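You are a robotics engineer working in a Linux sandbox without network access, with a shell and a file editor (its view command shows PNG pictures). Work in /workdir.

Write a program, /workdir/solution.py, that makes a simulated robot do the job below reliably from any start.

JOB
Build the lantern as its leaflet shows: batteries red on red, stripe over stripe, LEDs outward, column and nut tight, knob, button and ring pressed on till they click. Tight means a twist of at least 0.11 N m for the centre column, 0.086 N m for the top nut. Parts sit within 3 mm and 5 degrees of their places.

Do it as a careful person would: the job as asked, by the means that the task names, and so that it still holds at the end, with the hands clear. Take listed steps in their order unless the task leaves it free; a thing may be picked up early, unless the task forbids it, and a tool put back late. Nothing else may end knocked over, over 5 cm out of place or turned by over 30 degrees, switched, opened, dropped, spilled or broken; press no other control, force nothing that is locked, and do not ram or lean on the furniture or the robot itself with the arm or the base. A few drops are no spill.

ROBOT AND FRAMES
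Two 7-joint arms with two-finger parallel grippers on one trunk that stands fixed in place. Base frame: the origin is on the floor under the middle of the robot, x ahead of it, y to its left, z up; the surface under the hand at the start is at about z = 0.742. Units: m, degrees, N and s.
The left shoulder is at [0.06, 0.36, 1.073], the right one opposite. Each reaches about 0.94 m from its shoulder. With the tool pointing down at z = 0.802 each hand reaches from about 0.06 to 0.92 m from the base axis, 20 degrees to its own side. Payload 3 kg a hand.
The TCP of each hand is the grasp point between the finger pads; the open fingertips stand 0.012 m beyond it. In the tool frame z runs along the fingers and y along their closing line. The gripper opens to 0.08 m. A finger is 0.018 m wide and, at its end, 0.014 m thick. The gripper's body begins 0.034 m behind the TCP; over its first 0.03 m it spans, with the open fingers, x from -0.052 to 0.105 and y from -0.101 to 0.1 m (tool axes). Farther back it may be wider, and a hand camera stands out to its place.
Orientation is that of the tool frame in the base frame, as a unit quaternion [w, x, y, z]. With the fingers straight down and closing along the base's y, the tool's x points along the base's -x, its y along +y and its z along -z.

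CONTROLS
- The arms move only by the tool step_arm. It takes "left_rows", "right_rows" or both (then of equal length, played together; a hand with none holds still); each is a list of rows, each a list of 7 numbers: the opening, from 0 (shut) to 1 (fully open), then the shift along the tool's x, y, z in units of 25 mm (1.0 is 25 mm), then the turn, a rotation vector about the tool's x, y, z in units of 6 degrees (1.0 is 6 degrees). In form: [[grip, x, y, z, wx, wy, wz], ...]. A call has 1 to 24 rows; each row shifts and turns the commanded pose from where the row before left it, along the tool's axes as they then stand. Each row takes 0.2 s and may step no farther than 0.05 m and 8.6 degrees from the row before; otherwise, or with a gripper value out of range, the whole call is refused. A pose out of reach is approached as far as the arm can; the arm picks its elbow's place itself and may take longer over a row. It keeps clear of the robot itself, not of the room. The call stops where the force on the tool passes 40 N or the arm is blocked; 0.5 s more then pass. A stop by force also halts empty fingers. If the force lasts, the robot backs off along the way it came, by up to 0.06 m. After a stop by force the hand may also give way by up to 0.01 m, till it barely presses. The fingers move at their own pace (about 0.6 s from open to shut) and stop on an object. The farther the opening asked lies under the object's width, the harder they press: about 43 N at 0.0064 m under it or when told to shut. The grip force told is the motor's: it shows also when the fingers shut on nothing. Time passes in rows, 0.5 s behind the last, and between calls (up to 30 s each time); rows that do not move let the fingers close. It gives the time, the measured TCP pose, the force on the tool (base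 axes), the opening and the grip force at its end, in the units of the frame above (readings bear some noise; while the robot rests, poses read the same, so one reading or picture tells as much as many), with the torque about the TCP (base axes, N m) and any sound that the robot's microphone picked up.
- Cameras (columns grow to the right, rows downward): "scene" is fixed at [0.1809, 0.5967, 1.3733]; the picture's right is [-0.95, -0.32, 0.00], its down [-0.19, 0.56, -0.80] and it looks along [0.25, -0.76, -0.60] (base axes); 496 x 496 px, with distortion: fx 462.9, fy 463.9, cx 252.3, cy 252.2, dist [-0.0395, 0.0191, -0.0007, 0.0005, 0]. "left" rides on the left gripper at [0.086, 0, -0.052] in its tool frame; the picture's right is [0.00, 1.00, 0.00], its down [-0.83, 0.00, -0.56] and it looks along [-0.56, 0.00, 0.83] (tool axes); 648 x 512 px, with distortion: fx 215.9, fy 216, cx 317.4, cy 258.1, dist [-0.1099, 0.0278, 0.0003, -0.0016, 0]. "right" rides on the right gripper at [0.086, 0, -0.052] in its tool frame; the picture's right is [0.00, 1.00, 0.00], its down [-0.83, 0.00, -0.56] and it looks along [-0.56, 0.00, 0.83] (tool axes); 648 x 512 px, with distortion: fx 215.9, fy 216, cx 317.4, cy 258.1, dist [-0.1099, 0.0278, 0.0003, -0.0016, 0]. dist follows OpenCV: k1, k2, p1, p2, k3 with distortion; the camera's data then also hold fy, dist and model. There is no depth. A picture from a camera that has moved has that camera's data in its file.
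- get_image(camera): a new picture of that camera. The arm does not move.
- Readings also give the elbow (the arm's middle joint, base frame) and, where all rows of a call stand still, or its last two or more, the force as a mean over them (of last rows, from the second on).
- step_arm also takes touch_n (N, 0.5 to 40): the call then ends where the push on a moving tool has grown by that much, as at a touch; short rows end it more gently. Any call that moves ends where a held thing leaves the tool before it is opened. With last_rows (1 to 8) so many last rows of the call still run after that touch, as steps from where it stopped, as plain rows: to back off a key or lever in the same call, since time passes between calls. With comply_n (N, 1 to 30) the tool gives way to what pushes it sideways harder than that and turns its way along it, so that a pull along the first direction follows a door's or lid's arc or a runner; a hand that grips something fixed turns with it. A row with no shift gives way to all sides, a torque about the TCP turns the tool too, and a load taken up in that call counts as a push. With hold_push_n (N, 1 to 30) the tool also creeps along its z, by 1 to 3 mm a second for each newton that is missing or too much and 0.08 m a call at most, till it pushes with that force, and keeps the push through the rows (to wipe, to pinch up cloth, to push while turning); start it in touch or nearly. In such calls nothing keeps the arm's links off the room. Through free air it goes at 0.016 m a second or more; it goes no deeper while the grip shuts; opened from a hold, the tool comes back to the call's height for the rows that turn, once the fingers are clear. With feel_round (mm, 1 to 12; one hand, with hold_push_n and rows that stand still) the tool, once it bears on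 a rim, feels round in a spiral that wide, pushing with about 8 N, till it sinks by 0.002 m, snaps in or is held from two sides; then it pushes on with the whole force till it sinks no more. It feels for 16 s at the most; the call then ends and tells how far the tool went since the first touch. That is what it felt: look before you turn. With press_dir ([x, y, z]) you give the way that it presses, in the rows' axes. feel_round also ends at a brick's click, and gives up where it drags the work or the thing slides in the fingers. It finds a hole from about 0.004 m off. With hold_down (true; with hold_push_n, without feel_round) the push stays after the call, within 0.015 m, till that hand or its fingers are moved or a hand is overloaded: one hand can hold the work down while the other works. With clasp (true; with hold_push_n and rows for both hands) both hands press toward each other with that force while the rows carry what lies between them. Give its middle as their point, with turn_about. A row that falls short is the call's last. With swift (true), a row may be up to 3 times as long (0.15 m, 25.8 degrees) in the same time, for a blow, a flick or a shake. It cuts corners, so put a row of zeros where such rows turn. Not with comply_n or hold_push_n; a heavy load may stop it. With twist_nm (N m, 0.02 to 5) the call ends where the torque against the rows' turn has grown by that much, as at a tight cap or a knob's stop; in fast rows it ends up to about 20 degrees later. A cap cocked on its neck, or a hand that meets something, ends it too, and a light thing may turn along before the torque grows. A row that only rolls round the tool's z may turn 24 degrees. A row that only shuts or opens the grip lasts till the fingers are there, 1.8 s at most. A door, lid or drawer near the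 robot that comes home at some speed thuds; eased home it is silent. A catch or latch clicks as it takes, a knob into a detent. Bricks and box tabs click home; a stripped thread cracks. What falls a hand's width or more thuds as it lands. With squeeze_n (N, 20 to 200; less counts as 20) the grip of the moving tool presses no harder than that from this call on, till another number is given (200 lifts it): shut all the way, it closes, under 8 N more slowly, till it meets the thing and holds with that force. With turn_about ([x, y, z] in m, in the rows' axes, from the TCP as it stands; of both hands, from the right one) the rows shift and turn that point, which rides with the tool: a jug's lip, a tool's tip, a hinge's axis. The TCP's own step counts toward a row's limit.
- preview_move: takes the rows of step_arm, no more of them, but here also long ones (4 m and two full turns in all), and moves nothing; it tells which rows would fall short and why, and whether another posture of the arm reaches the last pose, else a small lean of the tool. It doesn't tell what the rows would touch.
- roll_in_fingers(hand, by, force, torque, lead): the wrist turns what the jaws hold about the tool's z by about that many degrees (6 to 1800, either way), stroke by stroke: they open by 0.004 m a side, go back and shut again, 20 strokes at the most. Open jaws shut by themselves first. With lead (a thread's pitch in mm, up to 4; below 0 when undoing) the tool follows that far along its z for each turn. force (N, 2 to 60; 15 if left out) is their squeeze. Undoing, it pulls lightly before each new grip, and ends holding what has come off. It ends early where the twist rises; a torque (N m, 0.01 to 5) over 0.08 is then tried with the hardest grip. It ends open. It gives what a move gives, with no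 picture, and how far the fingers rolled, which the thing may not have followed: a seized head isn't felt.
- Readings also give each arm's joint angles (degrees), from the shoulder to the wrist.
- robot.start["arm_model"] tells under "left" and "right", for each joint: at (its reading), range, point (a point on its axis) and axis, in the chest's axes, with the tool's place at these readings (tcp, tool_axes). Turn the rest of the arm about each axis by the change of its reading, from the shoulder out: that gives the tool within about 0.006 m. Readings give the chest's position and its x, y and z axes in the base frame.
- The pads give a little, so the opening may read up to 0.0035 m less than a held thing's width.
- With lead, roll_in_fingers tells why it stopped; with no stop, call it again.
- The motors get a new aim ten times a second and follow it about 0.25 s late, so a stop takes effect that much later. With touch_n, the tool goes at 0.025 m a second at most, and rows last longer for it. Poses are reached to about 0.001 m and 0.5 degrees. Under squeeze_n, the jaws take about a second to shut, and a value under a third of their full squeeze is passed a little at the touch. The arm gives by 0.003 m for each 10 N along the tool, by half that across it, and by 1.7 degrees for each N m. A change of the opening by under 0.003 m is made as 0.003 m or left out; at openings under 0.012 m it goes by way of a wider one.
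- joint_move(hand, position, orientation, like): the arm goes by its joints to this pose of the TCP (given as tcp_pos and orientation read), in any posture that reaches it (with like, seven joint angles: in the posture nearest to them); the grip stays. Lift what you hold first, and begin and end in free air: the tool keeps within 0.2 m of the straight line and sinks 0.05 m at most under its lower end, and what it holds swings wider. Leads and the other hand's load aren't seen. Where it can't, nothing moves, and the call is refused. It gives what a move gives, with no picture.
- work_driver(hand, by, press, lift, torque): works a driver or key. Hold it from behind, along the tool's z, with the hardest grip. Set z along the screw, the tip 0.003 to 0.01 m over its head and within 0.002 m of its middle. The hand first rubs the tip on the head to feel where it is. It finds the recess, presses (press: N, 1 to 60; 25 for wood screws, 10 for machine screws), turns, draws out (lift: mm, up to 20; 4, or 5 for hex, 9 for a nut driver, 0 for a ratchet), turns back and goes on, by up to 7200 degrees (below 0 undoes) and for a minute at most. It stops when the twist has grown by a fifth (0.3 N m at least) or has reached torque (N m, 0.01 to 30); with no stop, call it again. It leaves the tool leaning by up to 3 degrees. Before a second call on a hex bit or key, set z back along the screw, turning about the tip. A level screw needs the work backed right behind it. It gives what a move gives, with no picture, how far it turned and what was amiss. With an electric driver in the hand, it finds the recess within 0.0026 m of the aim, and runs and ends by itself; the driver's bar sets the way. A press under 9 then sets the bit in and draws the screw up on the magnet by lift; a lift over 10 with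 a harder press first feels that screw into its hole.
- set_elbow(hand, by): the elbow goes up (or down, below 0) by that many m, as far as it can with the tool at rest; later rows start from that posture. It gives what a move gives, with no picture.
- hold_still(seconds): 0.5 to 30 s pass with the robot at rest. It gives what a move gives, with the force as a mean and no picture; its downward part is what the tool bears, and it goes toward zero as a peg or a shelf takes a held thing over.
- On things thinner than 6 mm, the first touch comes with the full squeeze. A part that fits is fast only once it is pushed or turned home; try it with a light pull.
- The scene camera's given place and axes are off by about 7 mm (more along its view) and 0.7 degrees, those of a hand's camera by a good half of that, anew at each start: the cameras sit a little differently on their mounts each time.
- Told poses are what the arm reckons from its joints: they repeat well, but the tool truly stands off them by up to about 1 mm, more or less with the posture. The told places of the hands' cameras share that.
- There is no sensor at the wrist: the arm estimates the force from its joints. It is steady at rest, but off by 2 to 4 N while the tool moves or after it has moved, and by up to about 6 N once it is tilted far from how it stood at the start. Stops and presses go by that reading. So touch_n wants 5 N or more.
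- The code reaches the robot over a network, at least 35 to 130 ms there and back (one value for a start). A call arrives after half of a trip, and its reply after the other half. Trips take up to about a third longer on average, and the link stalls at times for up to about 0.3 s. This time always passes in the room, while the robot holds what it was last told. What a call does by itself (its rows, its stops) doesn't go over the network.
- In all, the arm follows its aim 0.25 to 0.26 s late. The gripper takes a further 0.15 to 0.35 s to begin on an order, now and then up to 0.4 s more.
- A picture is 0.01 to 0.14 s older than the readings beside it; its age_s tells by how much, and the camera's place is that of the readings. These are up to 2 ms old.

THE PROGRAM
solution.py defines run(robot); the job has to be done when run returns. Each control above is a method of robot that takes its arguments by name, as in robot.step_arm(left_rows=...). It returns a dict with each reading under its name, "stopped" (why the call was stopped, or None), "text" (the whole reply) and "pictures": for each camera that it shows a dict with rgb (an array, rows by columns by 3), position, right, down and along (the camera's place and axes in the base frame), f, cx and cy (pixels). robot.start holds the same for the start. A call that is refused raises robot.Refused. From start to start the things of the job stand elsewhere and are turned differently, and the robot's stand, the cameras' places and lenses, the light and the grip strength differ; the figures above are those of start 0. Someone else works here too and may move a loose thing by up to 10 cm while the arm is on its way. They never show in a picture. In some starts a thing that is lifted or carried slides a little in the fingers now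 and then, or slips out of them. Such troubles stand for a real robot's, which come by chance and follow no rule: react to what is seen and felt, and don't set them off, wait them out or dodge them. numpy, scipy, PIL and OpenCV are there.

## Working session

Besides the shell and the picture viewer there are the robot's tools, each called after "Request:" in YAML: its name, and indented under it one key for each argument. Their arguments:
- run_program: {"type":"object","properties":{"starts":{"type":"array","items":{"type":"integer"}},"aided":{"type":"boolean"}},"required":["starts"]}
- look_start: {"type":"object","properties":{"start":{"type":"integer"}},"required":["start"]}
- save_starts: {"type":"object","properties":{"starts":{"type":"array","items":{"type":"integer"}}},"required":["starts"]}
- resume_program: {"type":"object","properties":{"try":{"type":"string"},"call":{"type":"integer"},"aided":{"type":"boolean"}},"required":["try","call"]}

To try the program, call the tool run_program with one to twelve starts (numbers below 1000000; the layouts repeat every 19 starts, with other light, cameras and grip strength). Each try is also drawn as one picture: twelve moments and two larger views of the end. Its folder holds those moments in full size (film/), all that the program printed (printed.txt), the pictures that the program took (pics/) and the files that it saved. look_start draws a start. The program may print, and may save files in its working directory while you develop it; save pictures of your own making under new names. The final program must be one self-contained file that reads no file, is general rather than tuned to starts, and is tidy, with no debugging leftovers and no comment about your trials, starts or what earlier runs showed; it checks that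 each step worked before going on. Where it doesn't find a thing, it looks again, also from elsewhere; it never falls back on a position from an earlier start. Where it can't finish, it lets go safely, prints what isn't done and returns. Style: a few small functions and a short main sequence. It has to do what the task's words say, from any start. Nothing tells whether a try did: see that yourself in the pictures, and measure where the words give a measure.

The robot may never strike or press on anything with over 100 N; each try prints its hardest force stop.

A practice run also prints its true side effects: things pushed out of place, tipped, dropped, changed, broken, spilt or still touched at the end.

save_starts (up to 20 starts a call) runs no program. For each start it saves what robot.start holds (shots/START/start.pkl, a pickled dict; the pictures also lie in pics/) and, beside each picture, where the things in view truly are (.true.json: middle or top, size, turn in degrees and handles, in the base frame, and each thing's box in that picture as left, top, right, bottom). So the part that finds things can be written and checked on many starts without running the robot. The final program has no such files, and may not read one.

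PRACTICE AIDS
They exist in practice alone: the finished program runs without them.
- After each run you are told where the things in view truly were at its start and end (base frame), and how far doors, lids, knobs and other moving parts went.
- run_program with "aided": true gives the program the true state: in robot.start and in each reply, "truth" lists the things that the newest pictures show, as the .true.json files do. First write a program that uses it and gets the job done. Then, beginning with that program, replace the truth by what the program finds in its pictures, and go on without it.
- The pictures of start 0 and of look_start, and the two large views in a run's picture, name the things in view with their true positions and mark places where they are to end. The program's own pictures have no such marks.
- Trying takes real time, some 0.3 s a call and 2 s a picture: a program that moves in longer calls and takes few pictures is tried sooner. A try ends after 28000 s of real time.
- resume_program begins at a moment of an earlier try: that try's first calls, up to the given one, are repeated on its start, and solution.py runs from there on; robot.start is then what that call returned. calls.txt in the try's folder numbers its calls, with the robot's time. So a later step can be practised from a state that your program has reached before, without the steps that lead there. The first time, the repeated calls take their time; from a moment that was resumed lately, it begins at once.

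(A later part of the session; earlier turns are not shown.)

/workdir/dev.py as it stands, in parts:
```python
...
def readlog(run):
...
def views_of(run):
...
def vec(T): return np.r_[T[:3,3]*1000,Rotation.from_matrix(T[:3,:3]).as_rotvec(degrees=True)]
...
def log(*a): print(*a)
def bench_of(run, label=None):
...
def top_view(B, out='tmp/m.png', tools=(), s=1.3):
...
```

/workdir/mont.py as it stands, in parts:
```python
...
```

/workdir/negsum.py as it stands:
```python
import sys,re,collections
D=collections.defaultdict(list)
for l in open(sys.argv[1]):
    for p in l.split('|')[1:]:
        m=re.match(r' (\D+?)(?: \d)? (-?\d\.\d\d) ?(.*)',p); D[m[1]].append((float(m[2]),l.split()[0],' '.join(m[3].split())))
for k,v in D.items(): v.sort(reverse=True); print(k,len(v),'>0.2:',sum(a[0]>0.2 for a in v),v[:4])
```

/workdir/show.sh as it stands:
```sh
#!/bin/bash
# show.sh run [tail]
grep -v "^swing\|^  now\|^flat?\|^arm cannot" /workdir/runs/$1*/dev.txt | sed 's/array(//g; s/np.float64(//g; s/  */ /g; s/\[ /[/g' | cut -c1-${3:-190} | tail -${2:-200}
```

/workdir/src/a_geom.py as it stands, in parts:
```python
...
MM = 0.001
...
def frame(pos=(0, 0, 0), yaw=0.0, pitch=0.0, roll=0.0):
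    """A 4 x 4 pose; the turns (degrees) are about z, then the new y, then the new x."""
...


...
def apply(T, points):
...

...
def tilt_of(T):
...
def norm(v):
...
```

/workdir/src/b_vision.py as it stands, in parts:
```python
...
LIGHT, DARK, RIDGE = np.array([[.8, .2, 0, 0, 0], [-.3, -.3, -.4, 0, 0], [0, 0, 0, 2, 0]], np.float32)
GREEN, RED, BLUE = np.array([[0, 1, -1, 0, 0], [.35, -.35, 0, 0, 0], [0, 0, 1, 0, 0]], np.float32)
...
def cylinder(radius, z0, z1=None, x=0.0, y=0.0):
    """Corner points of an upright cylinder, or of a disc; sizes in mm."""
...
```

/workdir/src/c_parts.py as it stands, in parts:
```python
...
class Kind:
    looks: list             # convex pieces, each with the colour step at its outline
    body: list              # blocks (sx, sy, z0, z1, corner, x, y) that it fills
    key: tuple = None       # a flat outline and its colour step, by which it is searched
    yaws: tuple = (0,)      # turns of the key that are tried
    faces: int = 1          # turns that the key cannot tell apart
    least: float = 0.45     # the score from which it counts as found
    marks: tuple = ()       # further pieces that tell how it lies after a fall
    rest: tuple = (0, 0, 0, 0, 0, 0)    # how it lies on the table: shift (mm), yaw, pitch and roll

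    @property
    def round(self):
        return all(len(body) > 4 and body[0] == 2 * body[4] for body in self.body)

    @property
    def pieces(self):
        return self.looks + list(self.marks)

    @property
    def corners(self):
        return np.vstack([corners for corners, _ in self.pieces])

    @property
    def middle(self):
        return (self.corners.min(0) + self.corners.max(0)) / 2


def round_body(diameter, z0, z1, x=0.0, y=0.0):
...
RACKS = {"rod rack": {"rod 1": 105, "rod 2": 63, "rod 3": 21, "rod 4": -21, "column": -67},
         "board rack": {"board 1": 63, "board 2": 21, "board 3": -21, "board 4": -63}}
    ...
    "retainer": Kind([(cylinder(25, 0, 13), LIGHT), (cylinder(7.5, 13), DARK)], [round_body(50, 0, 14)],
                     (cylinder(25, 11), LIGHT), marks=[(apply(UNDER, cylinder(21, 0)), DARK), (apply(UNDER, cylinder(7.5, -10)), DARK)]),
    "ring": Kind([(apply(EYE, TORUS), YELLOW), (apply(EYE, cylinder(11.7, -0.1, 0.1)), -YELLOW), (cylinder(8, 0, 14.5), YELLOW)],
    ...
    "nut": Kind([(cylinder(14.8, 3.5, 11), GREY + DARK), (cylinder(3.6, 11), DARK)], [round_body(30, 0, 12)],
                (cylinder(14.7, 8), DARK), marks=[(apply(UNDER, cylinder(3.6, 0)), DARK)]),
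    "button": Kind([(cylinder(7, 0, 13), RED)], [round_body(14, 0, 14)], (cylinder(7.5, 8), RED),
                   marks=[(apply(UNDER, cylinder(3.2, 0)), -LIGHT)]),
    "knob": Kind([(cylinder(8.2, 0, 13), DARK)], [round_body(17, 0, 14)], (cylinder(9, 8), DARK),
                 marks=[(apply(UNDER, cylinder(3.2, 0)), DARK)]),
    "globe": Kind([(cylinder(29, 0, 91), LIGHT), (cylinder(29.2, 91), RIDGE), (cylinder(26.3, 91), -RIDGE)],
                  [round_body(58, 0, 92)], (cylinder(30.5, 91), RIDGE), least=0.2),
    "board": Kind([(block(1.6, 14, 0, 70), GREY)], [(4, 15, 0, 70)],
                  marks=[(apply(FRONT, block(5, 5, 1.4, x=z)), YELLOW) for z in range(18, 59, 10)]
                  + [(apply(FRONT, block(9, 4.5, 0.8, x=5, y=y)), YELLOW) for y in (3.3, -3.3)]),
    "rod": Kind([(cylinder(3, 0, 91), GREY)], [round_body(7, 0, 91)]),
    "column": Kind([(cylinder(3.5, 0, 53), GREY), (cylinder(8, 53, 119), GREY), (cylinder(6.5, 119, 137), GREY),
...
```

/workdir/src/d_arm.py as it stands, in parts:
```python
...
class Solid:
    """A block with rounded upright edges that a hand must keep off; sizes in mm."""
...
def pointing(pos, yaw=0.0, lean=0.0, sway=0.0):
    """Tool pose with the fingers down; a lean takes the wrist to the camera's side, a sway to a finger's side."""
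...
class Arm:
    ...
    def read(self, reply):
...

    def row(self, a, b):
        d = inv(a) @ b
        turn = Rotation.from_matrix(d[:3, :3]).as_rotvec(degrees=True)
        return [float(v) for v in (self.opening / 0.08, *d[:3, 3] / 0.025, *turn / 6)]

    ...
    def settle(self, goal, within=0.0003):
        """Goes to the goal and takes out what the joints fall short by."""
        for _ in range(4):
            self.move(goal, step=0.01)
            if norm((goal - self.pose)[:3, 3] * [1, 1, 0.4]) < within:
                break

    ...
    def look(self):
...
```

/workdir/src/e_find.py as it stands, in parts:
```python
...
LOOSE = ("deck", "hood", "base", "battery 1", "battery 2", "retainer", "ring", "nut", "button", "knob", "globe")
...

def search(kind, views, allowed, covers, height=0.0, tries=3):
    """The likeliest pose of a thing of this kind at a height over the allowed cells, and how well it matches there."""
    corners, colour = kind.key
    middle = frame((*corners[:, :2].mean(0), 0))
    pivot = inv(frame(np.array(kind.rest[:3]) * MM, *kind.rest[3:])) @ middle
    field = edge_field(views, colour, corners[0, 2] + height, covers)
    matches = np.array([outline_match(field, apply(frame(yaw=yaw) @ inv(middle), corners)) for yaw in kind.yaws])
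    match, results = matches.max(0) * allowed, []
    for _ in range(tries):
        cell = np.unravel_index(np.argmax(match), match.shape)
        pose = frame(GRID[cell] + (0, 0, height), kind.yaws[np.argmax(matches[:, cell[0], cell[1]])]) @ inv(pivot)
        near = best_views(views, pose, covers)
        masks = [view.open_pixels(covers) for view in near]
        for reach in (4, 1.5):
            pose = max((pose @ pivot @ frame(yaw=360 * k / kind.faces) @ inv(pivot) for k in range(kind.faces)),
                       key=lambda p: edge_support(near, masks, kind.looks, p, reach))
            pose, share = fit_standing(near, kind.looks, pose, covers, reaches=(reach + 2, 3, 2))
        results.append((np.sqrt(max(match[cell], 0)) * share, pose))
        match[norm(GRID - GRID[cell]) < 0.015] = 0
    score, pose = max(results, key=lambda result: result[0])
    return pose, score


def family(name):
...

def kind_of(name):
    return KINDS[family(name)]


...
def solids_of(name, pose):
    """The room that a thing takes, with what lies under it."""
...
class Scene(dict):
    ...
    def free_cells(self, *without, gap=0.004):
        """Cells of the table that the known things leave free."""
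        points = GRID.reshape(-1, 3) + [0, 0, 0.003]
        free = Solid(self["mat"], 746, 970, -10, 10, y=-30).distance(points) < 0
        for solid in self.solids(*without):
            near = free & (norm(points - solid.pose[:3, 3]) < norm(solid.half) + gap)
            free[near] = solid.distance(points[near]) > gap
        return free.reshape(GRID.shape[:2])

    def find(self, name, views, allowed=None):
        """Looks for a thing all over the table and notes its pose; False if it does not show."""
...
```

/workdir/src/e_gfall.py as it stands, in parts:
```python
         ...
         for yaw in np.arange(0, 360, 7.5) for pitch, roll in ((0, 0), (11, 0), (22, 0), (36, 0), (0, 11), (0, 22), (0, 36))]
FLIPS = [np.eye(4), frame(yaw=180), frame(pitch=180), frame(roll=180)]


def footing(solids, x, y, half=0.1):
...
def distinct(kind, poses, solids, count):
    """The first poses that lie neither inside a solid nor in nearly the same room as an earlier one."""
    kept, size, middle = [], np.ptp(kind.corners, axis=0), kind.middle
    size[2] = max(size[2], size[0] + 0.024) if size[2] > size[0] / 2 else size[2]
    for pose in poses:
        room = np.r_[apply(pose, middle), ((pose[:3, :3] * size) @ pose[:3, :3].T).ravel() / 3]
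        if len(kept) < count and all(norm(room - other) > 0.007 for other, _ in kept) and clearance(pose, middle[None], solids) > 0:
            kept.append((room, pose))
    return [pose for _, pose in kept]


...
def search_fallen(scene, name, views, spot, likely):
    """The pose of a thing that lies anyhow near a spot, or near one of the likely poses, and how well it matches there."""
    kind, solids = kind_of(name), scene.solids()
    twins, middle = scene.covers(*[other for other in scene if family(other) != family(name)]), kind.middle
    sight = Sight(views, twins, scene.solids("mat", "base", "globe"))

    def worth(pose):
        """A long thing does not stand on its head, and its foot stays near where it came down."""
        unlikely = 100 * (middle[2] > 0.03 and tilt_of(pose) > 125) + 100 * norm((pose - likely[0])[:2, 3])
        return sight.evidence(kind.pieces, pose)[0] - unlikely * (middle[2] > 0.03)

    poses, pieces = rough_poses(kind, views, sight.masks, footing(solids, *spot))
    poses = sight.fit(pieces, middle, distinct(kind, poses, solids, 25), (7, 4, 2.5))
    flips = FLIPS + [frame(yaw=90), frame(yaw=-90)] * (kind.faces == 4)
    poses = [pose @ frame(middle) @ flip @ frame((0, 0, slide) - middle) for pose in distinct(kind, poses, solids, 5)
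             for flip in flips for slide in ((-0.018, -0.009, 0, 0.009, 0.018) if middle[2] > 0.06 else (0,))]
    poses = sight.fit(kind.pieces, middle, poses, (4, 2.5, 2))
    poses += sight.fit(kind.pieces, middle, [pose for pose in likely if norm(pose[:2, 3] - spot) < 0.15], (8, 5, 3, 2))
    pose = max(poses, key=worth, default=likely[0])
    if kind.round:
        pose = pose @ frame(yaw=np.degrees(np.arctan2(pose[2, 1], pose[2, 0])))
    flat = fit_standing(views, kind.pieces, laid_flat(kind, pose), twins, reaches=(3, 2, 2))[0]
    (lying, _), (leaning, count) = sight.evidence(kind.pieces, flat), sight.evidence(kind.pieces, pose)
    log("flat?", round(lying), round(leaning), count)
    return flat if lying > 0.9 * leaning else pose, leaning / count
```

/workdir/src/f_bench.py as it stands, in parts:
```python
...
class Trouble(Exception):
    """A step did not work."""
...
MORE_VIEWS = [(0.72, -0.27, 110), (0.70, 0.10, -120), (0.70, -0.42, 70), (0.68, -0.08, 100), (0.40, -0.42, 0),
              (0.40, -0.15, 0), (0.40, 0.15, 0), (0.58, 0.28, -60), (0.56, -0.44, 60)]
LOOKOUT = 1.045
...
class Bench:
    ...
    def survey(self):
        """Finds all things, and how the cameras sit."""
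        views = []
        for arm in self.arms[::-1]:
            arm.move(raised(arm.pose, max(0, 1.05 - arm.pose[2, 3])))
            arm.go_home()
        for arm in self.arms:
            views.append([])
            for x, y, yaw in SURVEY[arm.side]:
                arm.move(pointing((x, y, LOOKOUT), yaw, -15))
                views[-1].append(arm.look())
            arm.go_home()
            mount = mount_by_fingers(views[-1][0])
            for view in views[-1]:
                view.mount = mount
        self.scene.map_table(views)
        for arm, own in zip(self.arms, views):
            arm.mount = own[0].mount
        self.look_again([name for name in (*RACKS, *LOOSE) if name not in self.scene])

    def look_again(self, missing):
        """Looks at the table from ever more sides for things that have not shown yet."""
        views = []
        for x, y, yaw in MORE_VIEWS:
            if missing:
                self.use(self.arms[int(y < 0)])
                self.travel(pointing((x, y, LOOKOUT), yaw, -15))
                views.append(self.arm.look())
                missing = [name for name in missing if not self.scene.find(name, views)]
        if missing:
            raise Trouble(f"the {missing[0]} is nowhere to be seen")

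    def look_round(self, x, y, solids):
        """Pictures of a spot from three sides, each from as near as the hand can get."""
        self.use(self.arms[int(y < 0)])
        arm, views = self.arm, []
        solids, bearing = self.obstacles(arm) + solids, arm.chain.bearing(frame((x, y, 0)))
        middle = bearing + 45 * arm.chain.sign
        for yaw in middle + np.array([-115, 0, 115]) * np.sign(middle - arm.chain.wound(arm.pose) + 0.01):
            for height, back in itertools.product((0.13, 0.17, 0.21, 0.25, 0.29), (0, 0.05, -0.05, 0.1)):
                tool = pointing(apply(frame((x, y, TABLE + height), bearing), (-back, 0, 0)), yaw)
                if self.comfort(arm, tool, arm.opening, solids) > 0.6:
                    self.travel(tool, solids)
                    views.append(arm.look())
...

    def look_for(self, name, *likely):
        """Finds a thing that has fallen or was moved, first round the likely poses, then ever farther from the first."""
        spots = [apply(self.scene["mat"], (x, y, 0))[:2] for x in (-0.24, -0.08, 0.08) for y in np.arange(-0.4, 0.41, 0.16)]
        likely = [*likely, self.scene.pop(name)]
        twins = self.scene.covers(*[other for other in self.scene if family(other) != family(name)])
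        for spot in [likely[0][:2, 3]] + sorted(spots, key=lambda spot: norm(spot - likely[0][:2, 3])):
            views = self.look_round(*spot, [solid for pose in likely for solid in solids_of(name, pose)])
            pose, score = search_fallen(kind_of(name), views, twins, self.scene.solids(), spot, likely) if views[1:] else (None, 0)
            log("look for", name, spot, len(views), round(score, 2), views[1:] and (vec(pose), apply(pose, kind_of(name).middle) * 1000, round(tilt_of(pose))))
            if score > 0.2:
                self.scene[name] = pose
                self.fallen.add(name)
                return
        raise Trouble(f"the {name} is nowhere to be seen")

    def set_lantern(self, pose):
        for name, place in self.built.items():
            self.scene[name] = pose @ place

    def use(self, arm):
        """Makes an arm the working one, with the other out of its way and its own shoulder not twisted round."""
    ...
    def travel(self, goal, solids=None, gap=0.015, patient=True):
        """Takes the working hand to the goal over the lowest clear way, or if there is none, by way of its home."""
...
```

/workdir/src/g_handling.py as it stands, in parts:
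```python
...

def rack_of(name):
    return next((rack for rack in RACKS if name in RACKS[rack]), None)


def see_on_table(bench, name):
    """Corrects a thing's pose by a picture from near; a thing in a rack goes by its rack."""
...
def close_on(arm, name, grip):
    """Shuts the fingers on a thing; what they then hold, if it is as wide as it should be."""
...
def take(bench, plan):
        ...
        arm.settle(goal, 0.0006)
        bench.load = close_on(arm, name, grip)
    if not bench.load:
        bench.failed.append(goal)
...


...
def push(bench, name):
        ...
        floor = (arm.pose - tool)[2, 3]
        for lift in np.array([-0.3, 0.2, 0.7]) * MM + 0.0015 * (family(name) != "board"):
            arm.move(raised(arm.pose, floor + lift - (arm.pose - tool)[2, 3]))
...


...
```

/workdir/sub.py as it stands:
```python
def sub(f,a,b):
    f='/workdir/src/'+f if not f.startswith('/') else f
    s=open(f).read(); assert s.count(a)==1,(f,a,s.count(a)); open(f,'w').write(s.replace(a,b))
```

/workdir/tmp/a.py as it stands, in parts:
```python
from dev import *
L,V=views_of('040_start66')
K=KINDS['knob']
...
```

View /workdir/tmp/m.png

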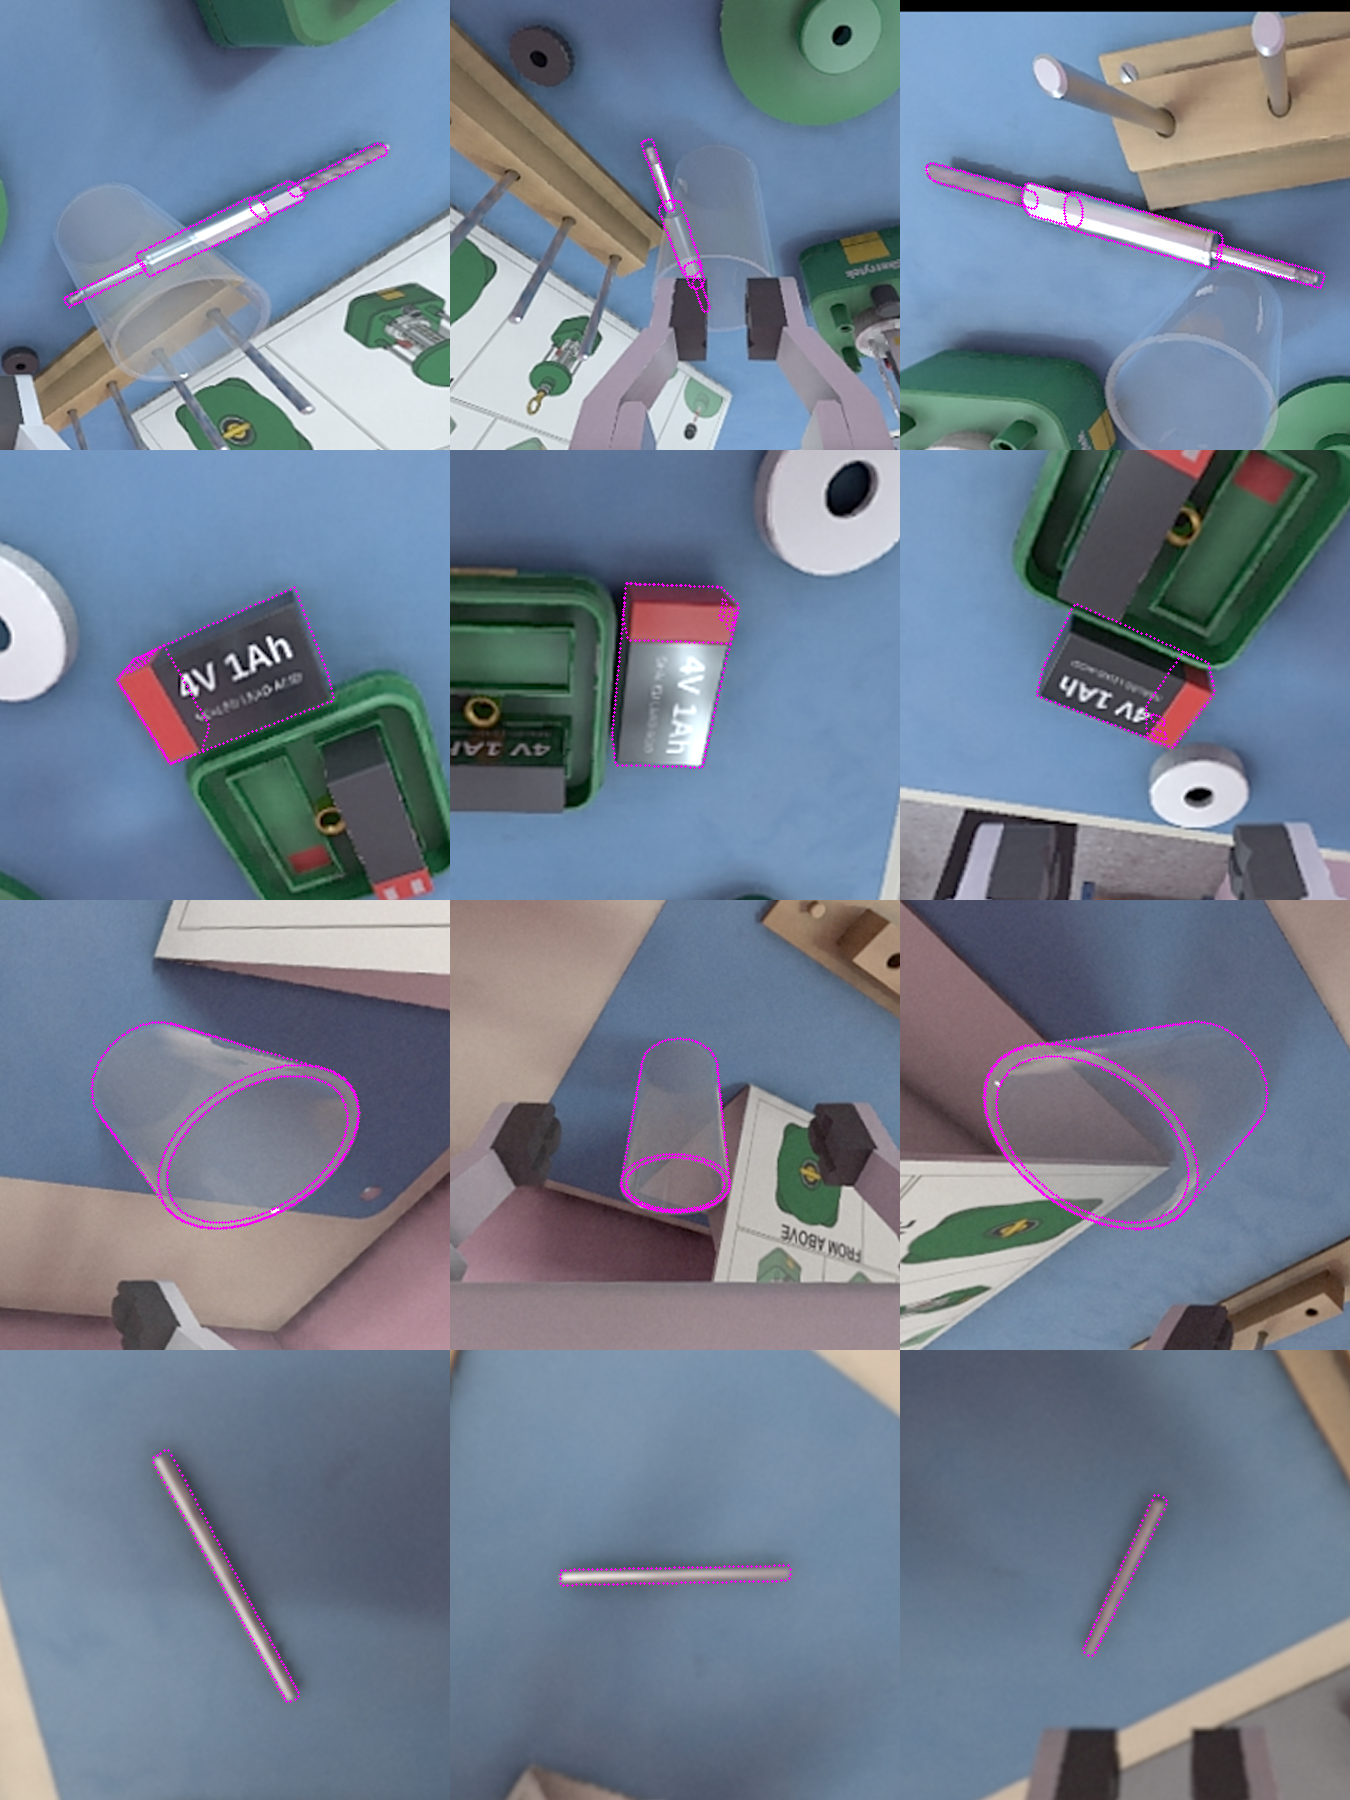

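```bash
cd /workdir && python3 - <<'E'
from sub import sub
sub('e_gfall.py','''    size[2] = max(size[2], size[0] + 0.024) if size[2] > size[0] / 2 else size[2]
''','')
sub('e_gfall.py','''    flips = FLIPS + [frame(yaw=90), frame(yaw=-90)] * (kind.faces == 4)
''','''    flips = FLIPS + [frame(yaw=90), frame(yaw=-90)] * (kind.faces == 4) + TUMBLES * (name in ("knob", "button"))
''')
sub('e_gfall.py','''frame(roll=180)]
''','''frame(roll=180)]
TUMBLES = [frame(yaw=yaw, pitch=90) for yaw in range(0, 360, 45)]
''')
E
python3 fall_test.py pos 8 9 10 48 49 31; timeout 540 python3 fall_test.py neg 0 1 4 6 7 12 13 14 19 21 22 26 29 30 33 35 39 40 44 46 47 51 54 56 57 > tmp/neg1.txt 2>&1; python3 negsum.py tmp/neg1.txt
```

```text
8 037_start53 knob      finge was 0.40 now 0.41 err 0 tilt 90/90 z 8 far 58 3s
9 037_start53 knob      again was 0.50 now 0.39 err 0 tilt 90/90 z 8 far 6 2s
10 037_start53 knob      again was 0.55 now 0.52 err 2 tilt 179/180 z 9 far 2 3s
48 040_start70 button    finge was 0.48 now 0.46 err -1 tilt 90/None z 7 far 9000 3s
49 040_start70 button    again was 0.54 now 0.53 err 2 tilt 0/0 z 6 far 1 2s
31 040_start63 knob      was   was 0.55 now 0.53 err 1 tilt 0/0 z 6 far 62 3s
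rod 6 >0.2: 0 [(0.09, '54', ''), (0.06, '39', ''), (0.06, '30', ''), (0.05, '6', '')]
nut 10 >0.2: 0 [(0.18, '30', ''), (0.17, '6', ''), (0.11, '21', ''), (0.1, '33', '')]
ring 5 >0.2: 0 [(-0.01, '54', ''), (-0.05, '57', ''), (-0.05, '0', ''), (-0.07, '6', '')]
knob 6 >0.2: 1 [(0.24, '46', '[540 73 10]'), (0.18, '40', ''), (0.15, '1', ''), (0.13, '22', '')]
button 5 >0.2: 0 [(0.19, '46', ''), (0.18, '7', ''), (0.03, '40', ''), (0.03, '22', '')]
hood 5 >0.2: 0 [(-0.01, '22', ''), (-0.04, '7', ''), (-0.09, '13', ''), (-0.11, '40', '')]
battery 7 >0.2: 0 [(0.06, '39', ''), (0.04, '57', ''), (0.01, '54', ''), (0.01, '12', '')]
retainer 4 >0.2: 0 [(0.15, '13', ''), (0.0, '19', ''), (-0.01, '46', ''), (-0.04, '40', '')]
board 5 >0.2: 3 [(0.26, '14', '[636 84 6]'), (0.24, '56', '[ 640 -278 9]'), (0.22, '35', '[ 512 -327 0]'), (0.2, '29', '')]
column 6 >0.2: 0 [(-0.04, '26', ''), (-0.06, '35', ''), (-0.06, '29', ''), (-0.08, '56', '')]
globe 6 >0.2: 0 [(0.08, '29', ''), (-0.01, '44', ''), (-0.04, '14', ''), (-0.05, '56', '')]
```

```bash
cd /workdir && python3 - <<'E'
from sub import sub
s=open('src/f_bench.py').read()
a=s.index('    def look_again('); b=s.index('    def look_round(')
s=s[:a]+'''    def look_again(self, missing, views):
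        """Looks at the table from ever more sides, and then from near, for things that have not shown yet."""
        for x, y, yaw in MORE_VIEWS:
            if missing:
                self.use(self.arms[int(y < 0)])
                self.travel(pointing((x, y, LOOKOUT), yaw, -15))
                views.append(self.arm.look())
                missing = [name for name in missing if not self.scene.find(name, views)]
        for name in missing:
            if name in RACKS:
                raise Trouble(f"the {name} is nowhere to be seen")
            self.scene[name] = self.scene["mat"]
            self.look_for(name)

'''+s[b:]
a=s.index('    def look_for('); b=s.index('    def set_lantern(')
s=s[:a]+'''    def look_for(self, name, *likely):
        """Finds a thing that has fallen or was moved, first round the likely poses, then ever farther from the first."""
        spots = [apply(self.scene["mat"], (x, y, 0))[:2] for x in (-0.24, -0.08, 0.08) for y in np.arange(-0.4, 0.41, 0.16)]
        old, finds = self.scene.pop(name), []
        likely = [*likely, old]
        for spot in [likely[0][:2, 3]] + sorted(spots, key=lambda spot: norm(spot - likely[0][:2, 3])):
            views = self.look_round(*spot, [solid for pose in likely for solid in solids_of(name, pose)])
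            finds.append(search_fallen(self.scene, name, views, spot, likely) if views[1:] else (old, 0))
            pose, score = max(finds, key=lambda find: find[1])
            log("look for", name, spot, len(views), round(finds[-1][1], 2), vec(pose), apply(pose, kind_of(name).middle) * 1000, round(tilt_of(pose)))
            if score > kind_of(name).chance * (1 - len(finds) / 50):
                in_rack = rack_of(name) and name not in self.fallen and norm((pose - old)[:3, 3]) < 0.004 and tilt_of(pose) < 8
                self.scene[name] = old if in_rack else pose
                self.fallen |= set() if in_rack else {name}
                return
        raise Trouble(f"the {name} is nowhere to be seen")

'''+s[b:]
s=s.replace('''        self.look_again([name for name in (*RACKS, *LOOSE) if name not in self.scene])''','''        self.look_again([name for name in (*RACKS, *LOOSE) if name not in self.scene], sum(views, []))''')
open('src/f_bench.py','w').write(s)
sub('g_handling.py','''def rack_of(name):
    return next((rack for rack in RACKS if name in RACKS[rack]), None)


''','')
sub('e_find.py','''def kind_of(name):''','''def rack_of(name):
    return next((rack for rack in RACKS if name in RACKS[rack]), None)


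def kind_of(name):''')
sub('c_parts.py','''    marks: tuple = () ''','''    chance: float = 0.1     # the score that other things may reach in the search for it after a fall
    marks: tuple = () ''')
sub('c_parts.py','''(cylinder(25, 11), LIGHT), marks=[''','''(cylinder(25, 11), LIGHT), chance=0.2,
                     marks=[''')
sub('c_parts.py','''(cylinder(14.7, 8), DARK), marks''','''(cylinder(14.7, 8), DARK), chance=0.3, marks''')
sub('c_parts.py','''(cylinder(7.5, 8), RED),
''','''(cylinder(7.5, 8), RED), chance=0.3,
''')
sub('c_parts.py','''(cylinder(9, 8), DARK),
''','''(cylinder(9, 8), DARK), chance=0.3,
''')
sub('c_parts.py','''[(4, 15, 0, 70)],
''','''[(4, 15, 0, 70)], chance=0.3,
''')
sub('c_parts.py','''[round_body(7, 0, 91)]),''','''[round_body(7, 0, 91)], chance=0.2),''')
sub('e_find.py','height=0.0, tries=3','height=0.0, tries=5')
sub('e_find.py','Solid(self["mat"], 746, 970, -10, 10, y=-30)','Solid(self["mat"], 650, 880, -10, 10, y=-30)')
sub('d_arm.py','''            if norm((goal - self.pose)[:3, 3] * [1, 1, 0.4]) < within:''','''            if norm((goal - self.pose)[:3, 3] * [1, 1, 0.4]) < within or self.pushed:''')
sub('d_arm.py','''    def row(self, a, b):''','''    @property
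    def pushed(self):
        return norm(self.force) > 13

    def row(self, a, b):''')
sub('g_handling.py','''        bench.load = close_on(arm, name, grip)
''','''        bench.load = None if arm.pushed else close_on(arm, name, grip)
''')
E
timeout 560 python3 detect_test.py 040_ 038_ 037_ | sed 's/|dec[^|]*|hoo[^|]*|bas[^|]*|rod[^|]*|boa[^|]*|/|/' | cut -c1-170
```

```text
50 16s|bat 0.68|bat 0.58|ret 0.86|rin 0.81|nut 0.92|but 0.80|kno 0.75|glo 0.77
49 16s|bat 0.74|bat 0.69|ret 0.80|rin 0.83|nut 0.72|but 0.73|kno 0.82|glo 0.82
51 16s|bat 0.72|bat 0.66|ret 0.81|rin 0.79|nut 0.91|but 0.75|kno 0.91|glo 0.65
52 16s|bat 0.77|bat 0.65|ret 0.85|rin 0.85|nut 0.72|but 0.81|kno 0.94|glo 0.71
54 17s|bat 0.76 e3|bat 0.60|ret 0.86|rin 0.83|nut 0.87|but 0.84|kno 0.87|glo 0.29
53 17s|bat 0.66|bat 0.57 y-2|ret 0.82|rin 0.84|nut 0.81|but 0.89|kno 0.92|glo 0.83
56 16s|bat 0.67|bat 0.63|ret 0.81|rin 0.82|nut 0.93|but 0.94|kno 0.89|glo 0.78
55 16s|bat 0.75|bat 0.70|ret 0.71|rin 0.75|nut 0.92|but 0.92|kno 0.90|glo 0.72
57 16s|bat 0.60 y-2|bat 0.60|ret 0.90|rin 0.80|nut 0.86|but 0.65|kno 0.90|glo 0.42
58 16s|bat 0.73|bat 0.68|ret 0.93|rin 0.83|nut 0.91|but 0.83|kno 0.91|glo 0.84
49 15s|bat 0.70|bat 0.67|ret 0.77|rin 0.83|nut 0.72|but 0.74|kno 0.84|glo 0.82
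53 15s|bat 0.70|bat 0.61 y-2|ret 0.79|rin 0.83|nut 0.82|but 0.90|kno 0.91|glo 0.82
56 15s|bat 0.67|bat 0.47 e2|ret 0.85|rin 0.84|nut 0.92|but 0.88|kno 0.89|glo 0.79
59 14s|bat 0.77|bat 0.66|ret 0.87|rin 0.64|nut 0.80|but 0.84|kno 0.94|glo 0.65
60 15s|bat 0.70|bat 0.62|ret 0.84|rin 0.82|nut 0.83|but 0.90|kno 0.83|glo 0.84
61 15s|bat 0.72|bat 0.54|ret 0.87|rin 0.81|nut 0.94|but 0.85|kno 0.88|glo 0.47
63 15s|bat 0.71|bat 0.61 e2|ret 0.88|rin 0.83|nut 0.87|but 0.80|kno 0.87|glo 0.76
62 15s|bat 0.72|bat 0.48|ret 0.90|rin 0.83|nut 0.88|but 0.89|kno 0.92|glo 0.83
64 16s|bat 0.79|bat 0.72|ret 0.86|rin 0.81|nut 0.90|but 0.84|kno 0.94|glo 0.42
65 16s|bat 0.63|bat 0.62|ret 0.79|rin 0.44 MISSING|nut 0.74|but 0.81|kno 0.88|glo 0.65
60 16s|bat 0.69|bat 0.68|ret 0.83|rin 0.82|nut 0.87|but 0.87|kno 0.82|glo 0.83
61 15s|bat 0.71|bat 0.58|ret 0.86|rin 0.81|nut 0.93|but 0.85|kno 0.85|glo 0.48
63 15s|bat 0.72|bat 0.58|ret 0.89|rin 0.83|nut 0.85|but 0.83|kno 0.86|glo 0.77
65 15s|bat 0.63|bat 0.61|ret 0.80|rin 0.44 MISSING|nut 0.75|but 0.74|kno 0.92 e2|glo 0.60
66 14s|bat 0.79|bat 0.69|ret 0.75|rin 0.81|nut 0.85|but 0.83|kno 0.41 MISSING|glo 0.78
67 14s|bat 0.71|bat 0.33 MISSING|ret 0.88|rin 0.84|nut 0.82|but 0.84|kno 0.91|glo 0.77
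68 14s|bat 0.72|bat 0.71|ret 0.74|rin 0.82|nut 0.70|but 0.63|kno 0.85|glo 0.68
69 13s|bat 0.64|bat 0.64 y2|ret 0.88|rin 0.80|nut 0.85|but 0.85|kno 0.81|glo 0.74
70 14s|bat 0.70|bat 0.66|ret 0.79|rin 0.80|nut 0.90|but 0.76|kno 0.90|glo 0.63
71 14s|bat 0.74|bat 0.58|ret 0.85|rin 0.84|nut 0.76|but 0.84|kno 0.95|glo 0.57
```

```bash
cd /workdir && for r in 60 67 69; do echo "--- $r"; ./show.sh 040_start$r 900 200 | grep -B7 -A6 "was missed\|^push " | grep -v "^ truth\|^==" | head -34; done
```

```text
--- 60
tighten nut 28.5 True 23.3 [500.8 38.2 916.5 -26.22 177.62 -0.18] stopped in row 13 (right hand): the torque grew by the amount asked; the commanded pose is now the measured one
tighten nut 28.5 True 7.3 [501.2 38.3 916.5 -15.07 178.68 -0.18] stopped in row 5 (right hand): the torque grew by the amount asked; the commanded pose is now the measured one
turn [0.97 -1.63 0. 0. 0. -0.64] 0.87
plan ring -0.85 False
shift ring -1.0 None
push ring ('right', [432.52, -45.49, 759.59, -41.83, 154.1 , -18.33]), [-64.94, 100.91, 0. ]))
floor [-0.02 -0.01 0.11] [-0.4 1.3 -2.3]
pushed [-23.02 35.39 2.41] [0.6 0. -1.8] True
pushed [-36.52 57.19 2.11] [0.4 0.9 -0.8] True
pushed [-43.92 68.29 3.71] [1.9 -0.7 -2.2] True
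lost: the ring has to be found again
look for ring [0.36 0.08] 3 0.5 ([355.34, 66.44, 750. , 85.61, 32.75, 32.75]), [370.85, 49.12, 750. ]), 90)
--- 67
lantern base [0.55 0.65 -0.2 ] 0.9
lower deck [0. 0.] True high -0.5 [0.29 -0.03] [-0.6 0.8 2.4] [51.2 28.1 -9.8 125.4 10.2 27.4 63.4]
plan button 1.32 False
see button [0.79 -0.77] 0.85
gripped button right 0.0 [582.7 147.8 758.9 46.94 -173.54 -0.18] [32.3 58.3 15.6 77.3 -18. 46.9 22.8] 266.8
lost: the button was missed by the fingers
look for button [0.58 0.15] 3 0.55 ([521.03, 80.77, 742. , -0. , -0. , -166.21]), [521.03, 80.77, 748.5 ]), 0)
plan button 0.78 False
gripped button left 13.0 [521.2 81.2 759.1 -128.64 -125.41 -0.54] [14.8 33.5 14. 126.2 -21.4 22.7 -44.9] 311.4
lantern deck [0.12 -0.46 -0.08] 0.79
lower button [0. 0.] True high -0.1 [0.15 -0.44] [0.5 0.8 2. ] [41.4 25.7 2.9 128.4 -2.9 25.9 76.6]
press button True [0.55 -0.53 1.5 ] 
--- 69
lantern deck [0.13 -0.81 0.08] 0.92
lower rod 3 [0. 0.] True high 0.5 [-0.02 0.16] [2.8 -0.3 1.2] [45.7 2.9 1.7 150. -0.1 27.2 -175.3]
plan hood 1.36 False
see hood [1.24 0.08] 0.68
gripped hood right 0.0 [500.6 -154. 772.3 3.42 -179.85 -0.54] [20.5 25.3 3.7 138.1 -4.2 16.6 25.7] 1122.5
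lost: the hood was missed by the fingers
look for hood [0.5 -0.15] 3 0.52 ([558.35, -99.9 , 742. , 0. , -0. , -161.18]), [558.35, -99.9 , 755. ]), 0)
plan hood 1.36 False
gripped hood right 34.5 [558.7 -100.2 771.6 52.64 -171.77 -0.72] [24. 32.8 3.1 122.6 -2.7 24.9 -4.9] 1165.5
lantern deck [-0.24 1.2 -0.09] 0.95
lower hood [0. 0.] True high 31.5 [-0.03 -0.13] [1.1 1.6 -1.8] [32.7 0.5 14.3 140.6 -0.3 38.8 4.7]
lower hood [-1.2 0. ] True high -0.3 [0.05 0.39] [2. -0.3 0.5] [32.4 4.7 14.4 141.4 -1.9 34.2 5.4]
```

```bash
cd /workdir && grep "find ring\|find battery 2" runs/040_start6[57]/dev.txt; grep "find mat" runs/040_start6[57]/dev.txt; ./show.sh 040_start60 900 200 | grep -n "ring" | cut -c1-200; python3 - <<'E'
from dev import *
L=readlog('040_start60')
for i,l in enumerate(L):
    if 'passed its limit' in (l[2].get('stopped') or ''): print(i)
B=bench_of('040_start60','base'); top_view(B,s=1.0)
E
```

```text
runs/040_start65/dev.txt:find battery 2 0.61 [579.73 195.12 -87.18]
runs/040_start65/dev.txt:find ring 0.44 [ 453.5  -508.07   -1.42]
runs/040_start65/dev.txt:find ring 0.72 [ 453.38 -506.74   -2.69]
runs/040_start67/dev.txt:find battery 2 0.57 [437.77 315.35 100.82]
runs/040_start67/dev.txt:find ring 0.84 [ 508.52 -191.22  -92.98]
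runs/040_start65/dev.txt:find mat 0.55 [ 582.86 -184.91    0.03]
runs/040_start67/dev.txt:find mat 0.34 [685.61 -79.56   0.25]
11:find ring 0.82 [399.65 7.43 24.01]
24:shift ring -1.0 None
26:== state ring 1 call 35 t 74 cpu 12
179:plan ring -0.85 False
180:shift ring -1.0 None
181:push ring ('right', [432.52, -45.49, 759.59, -41.83, 154.1 , -18.33]), [-64.94, 100.91, 0. ]))
186:lost: the ring has to be found again
187:look for ring [0.36 0.08] 3 0.5 ([355.34, 66.44, 750. , 85.61, 32.75, 32.75]), [370.85, 49.12, 750. ]), 90)
188:plan ring 0.94 True
190:gripped ring right 14.8 [356.7 64.6 754.5 -73.1 -163.99 0.18] [53.2 31. 1.5 131. -1.1 18.2 103.5] 1432.4
192:gripped ring left 5.1 [619.5 -70.2 1066.2 134.97 -0.15 -0.29] [33.5 19.3 -2.5 101.7 56.2 48. -184.2] 1460.8
195:lower ring [0. 0.] True high 8.0 [0.9 0.09] [0.1 -1.5 0.5] [55.9 7.8 -20.2 125.9 3.7 46.8 -61.7]
196:lower ring [-1.2 0. ] True high 8.0 [0.39 0.69] [-0.8 -1.5 -0.8] [55.7 7.6 -20. 126.1 3.5 46.8 -61.7]
197:lower ring [1.2 0. ] True high 6.9 [0.91 0.38] [0.4 0.5 1. ] [55.5 7.9 -19.6 125.9 3.6 46.6 -62.1]
198:table ring [680. 320. 782. 127.28 127.28 -0. ] [0.4 0.5 1.3]
200:lower ring [0. 0.] True high -1.0 [0.51 -0.58] [0.4 0.2 1.2] [55.1 8.6 -19.2 126.2 3.8 45.8 -61.9]
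201:press ring True [-0.09 -0.28 -0.4 ] 
205: truth [('ern base', [501, 38], -95.0, 0, 0), ('ing ring', [501, 38], -95.0, 0, 174)] mine [501.29 38.38 -95.28]
206:== state ring 2 call 603 t 1552 cpu 42
514
```

View /workdir/tmp/m.png

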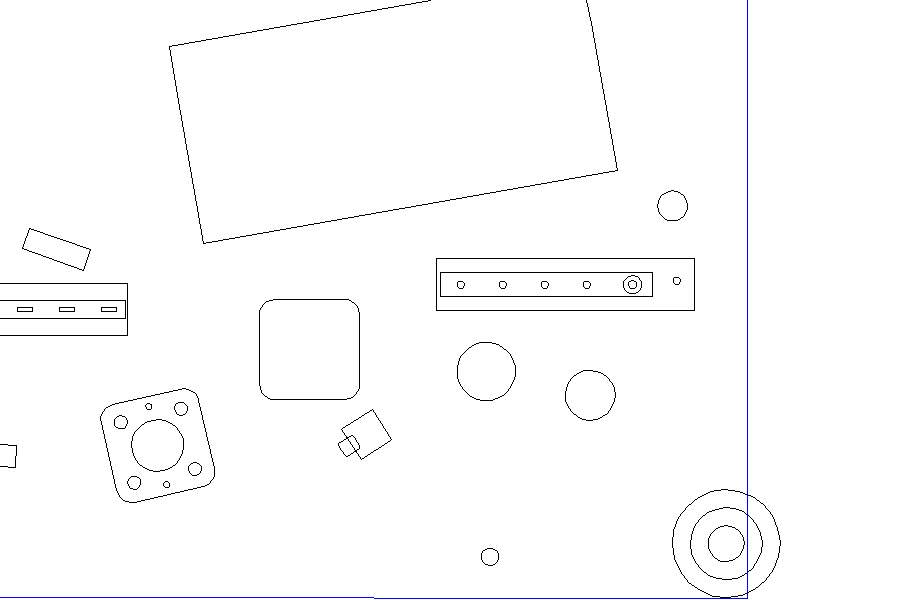

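```bash
cd /workdir && python3 - <<'E'
from sub import sub
sub('e_find.py','Solid(self["mat"], 650, 880, -10, 10, y=-30)','Solid(self["mat"], 680, 940, -10, 10, y=-15)')
E
python3 tr.py 040_start60 505 522 ring | cut -c1-220; python3 detect_test.py 040_start66 040_start67 | cut -c1-200; python3 - <<'E'
from dev import *
L,V=views_of('040_start66'); B=bench_of('040_start66','survey'); S=B.scene; S.pop('knob')
S.find('knob',V[:7])
E
```

```text
505 step r 9 touch=8  1352.5 [432.4 -46.4  21.7] h28 w 0.0 20.3 F [-1.2, 0.0, -0.8]  
506 step r 3  1353.8 [431.7 -45.3  21.8] h28 w 0.0 20.0 F [-0.2, 0.9, -0.2]  
507 step r 3  1355.0 [432.6 -45.3  21.1] h28 w 0.0 20.2 F [-0.1, 1.1, -2.0]  
508 step r 8 touch=6.0  1356.9 [432.5 -45.5  17.7] h28 w 0.0 20.2 F [-0.4, 1.3, -2.3] stopped in row 7 (right hand): the force on the tool changed by as much as  
509 step r 3  1358.1 [432.6 -45.3  18.6] h28 w 0.0 20.6 F [0.2, 0.8, -2.7]  
510 step r 24 touch=12  1361.2 [409.5 -10.1  20. ] h28 w 0.0 20.3 F [0.6, 0.0, -1.8] stopped in row 12 (right hand): the force on the tool changed by as much as 
511 step r 3  1362.4 [409.9 -10.3  18.7] h28 w 0.0 20.0 F [0.3, 0.1, -2.1]  
512 step r 20 touch=12  1364.7 [396.   11.7  19.7] h28 w 0.0 20.3 F [0.4, 0.9, -0.8] stopped in row 9 (right hand): the force on the tool changed by as much as  
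513 step r 3  1365.9 [396.5  11.2  18.4] h28 w 0.0 20.3 F [0.3, 0.6, -1.1]  
514 step r 14 touch=12  1367.6 [388.6  22.8  21.3] h28 w 0.0 0.0 F [1.9, -0.7, -2.2] stopped in row 6 (right hand): the force on the tool passed its limit at 40 
515 step r 9  1370.0 [370.4  29.4  66.8] h28 w 0.0 0.1 F [-0.8, 0.8, -0.7]  
516 step r 11  1372.8 [478.7  29.2 358.1] h28 w 0.0 0.2 F [-0.3, 0.9, 0.5]  
517 step r 3  1374.0 [479.9  29.2 358.1] h28 w 0.0 0.1 F [0.5, 1.0, 1.3]  
518 join r 0 posit=[0.48, -0.36, 1.38] orien=[6.123233995736766e-17, 0.0, 1.0, 0.0] like=[0.015623462152022762, -16.932735015499823, 0.0, 90.51572676501698, -0.0006557764291972109, 106.40799936475783, 0.00450136595775415
519 step l 16  1380.3 [355.2  76.3 229.7] h26 w 49.5 0.1 F [-1.7, -1.5, -0.4]  
520 set_ l 0 by=0.2  1381.6 [355.4  76.5 229.7] h26 w 49.5 0.0 F [0.9, -1.5, -0.7]  
521 step l 9  1384.0 [356.   75.7 130.2] h26 w 49.5 0.1 F [0.2, -1.3, -0.1]  
522 img left [([371, 49, 748], 40.0, 99)]
66 14s|dec 0.75|hoo 0.70|bas 0.86|rod 0.84|boa 0.86|bat 0.79|bat 0.69|ret 0.75|rin 0.81|nut 0.85|but 0.83|kno 0.16 MISSING|glo 0.78
67 14s|dec 0.81|hoo 0.53|bas 0.75|rod 0.91|boa 0.93|bat 0.71|bat 0.57|ret 0.88|rin 0.84|nut 0.82|but 0.84|kno 0.91|glo 0.77
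find knob 0.16 [1023.88  256.46   -0.06]
```

```bash
cd /workdir && python3 - <<'E'
from sub import sub
sub('e_find.py','height=0.0, tries=5','height=0.0')
sub('e_find.py','''    for _ in range(tries):
''','''    while len(results) < 20 and all(score ** 2 < match.max() for score, _ in results):
''')
sub('g_handling.py','''        for lift in np.array([-0.3, 0.2, 0.7]) * MM + 0.0015 * (family(name) != "board"):''','''        for lift in np.array([-0.3, 0.2, 0.7] if family(name) == "board" else [2.6, 3.2, 3.8]) * MM:''')
E
python3 detect_test.py 040_start66 040_start67 040_start65 037_start54 | cut -c1-200; python3 - <<'E'
from dev import *
L,V=views_of('040_start66'); B=bench_of('040_start66','survey'); S=B.scene; S.pop('knob')
S.find('knob',V[:7])
E
./show.sh 040_start65 900 200 | sed -n '/== state rod 4/,/== state hood/p' | cut -c1-170
```

```text
54 14s|dec 0.89|hoo 0.89|bas 0.71|rod 0.81|boa 0.90|bat 0.76 e3|bat 0.60|ret 0.86|rin 0.83|nut 0.87|but 0.84|kno 0.87|glo 0.29
65 18s|dec 0.63|hoo 0.48|bas 0.65|rod 0.91|boa 0.86|bat 0.63|bat 0.61|ret 0.80|rin 0.44 MISSING|nut 0.75|but 0.74|kno 0.92 e2|glo 0.60
66 13s|dec 0.75|hoo 0.70|bas 0.86|rod 0.84|boa 0.86|bat 0.79|bat 0.69|ret 0.75|rin 0.81|nut 0.85|but 0.83|kno 0.44 MISSING|glo 0.78
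67 11s|dec 0.81|hoo 0.53|bas 0.75|rod 0.91|boa 0.93|bat 0.71|bat 0.57|ret 0.88|rin 0.84|nut 0.82|but 0.84|kno 0.91|glo 0.77
find knob 0.54 [ 701.29 -214.25    0.08]
== state rod 4 call 546 t 1230 cpu 37
plan hood -0.12 False
shift hood -1.0 None
push hood ('left', [228.3 , -454.96, 757.8 , -0.56, 177.73, -28.15]), [30. , 0.19, 0. ]))
SHORT [-3.64 12.03 -4.46 -0.38 1.83 6.8 ] [38.6 79.9 76.4 65.4 -77. 64.7 95.5] None
SHORT [0.35 -5.25 -16.3 -0.4 0.27 -0.14] [46. 85.8 65.7 56.8 -75.7 55. 101. ] None
floor [-0.3 7.86 40. ] [-0.1 -0.7 -0.1]
pushed [30. -0.44 41.6 ] [0.1 -0.2 -1.9] False
lost: the hood has to be found again
look for hood [0.32 -0.46] 3 0.54 ([294.23, -455.11, 742. , -0. , 0. , 15.84]), [294.23, -455.11, 755. ]), 0)
plan hood -0.09 False
shift hood -1.0 None
push hood ('right', [210.37, -479.22, 760.18, 14.08, -146.47, -17.63]), [28.86, 8.19, 0. ]))
floor [0.03 -0.68 -3.98] [0. 0.5 0.6]
pushed [21.53 6.02 -2.18] [1.5 0. 1.1] True
pushed [22.93 6.32 -2.18] [1.1 0.4 3.2] True
pushed [25.73 6.72 -1.88] [0.6 1.3 1. ] True
lost: the hood has to be found again
look for hood [0.32 -0.45] 3 0.55 ([305.66, -449.49, 742. , -0. , -0. , -3.54]), [305.66, -449.49, 755. ]), 0)
plan hood -0.01 False
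shift hood -1.0 None
push hood ('left', [239.85, -444.44, 757.8 , -5.48, -177.15, 28.06]), [29.94, -1.85, -0. ]))
SHORT [-0.15 -5.24 -17.56 -0.03 -0.03 -0.29] [47.6 76.2 50. 62. -57.2 46. 94. ] None
floor [0.55 7.24 40.2 ] [-1.1 -1.1 0. ]
pushed [28.85 -1.36 42. ] [-2.2 0.2 -1.4] False
lost: the hood has to be found again
look for hood [0.33 -0.45] 3 0.54 ([305.83, -449.13, 742. , 0. , -0. , 142.76]), [305.83, -449.13, 755. ]), 0)
plan hood -0.01 False
shift hood -1.0 None
push hood ('left', [253.87, -408.42, 757.8 , -55.03, -163.32, 25.87]), [23.88, -18.15, 0. ]))
floor [-0.07 0.22 -0.8 ] [-1. -0.6 -1. ]
pushed [24.03 -18.18 0.4 ] [-1.6 0. -0.9] False
lost: the hood has to be found again
look for hood [0.33 -0.47] 3 0.55 ([327.8 , -464.24, 742. , -0. , -0. , 119.54]), [327.8 , -464.24, 755. ]), 0)
plan hood 0.23 False
shift hood -1.0 None
push hood ('right', [270.86, -497.62, 757.8 , 44.2 , -167.68, -26.56]), [26.1 , 14.79, 0. ]))
floor [-0.06 -0.28 -0. ] [-0.5 0.1 1.9]
pushed [25.04 14.52 1.1 ] [-1.1 -0.6 1.1] False
lost: the hood has to be found again
look for hood [0.35 -0.45] 3 0.54 ([348.8 , -452.28, 742. , 0. , -0. , -9.19]), [348.8 , -452.28, 755. ]), 0)
plan hood 0.37 False
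gripped hood right 34.5 [348.7 -452.1 772.1 37.52 175.58 0.18] [-18.8 11.9 0.3 170.3 -2.4 -2.6 8. ] 1593.1
lantern deck [0.2 -0.89 0.04] 0.92
lower hood [0. 0.] True high 0.1 [-0.33 0.58] [-0.1 -0.4 2.7] [9.3 -1.4 34.1 148.9 1.7 32.2 -1.7]
 truth [('ern hood', [380, -59], 176.0, 0, 131)] mine [380.09 -59.92 178.78]
== state hood call 701 t 1621 cpu 108
```

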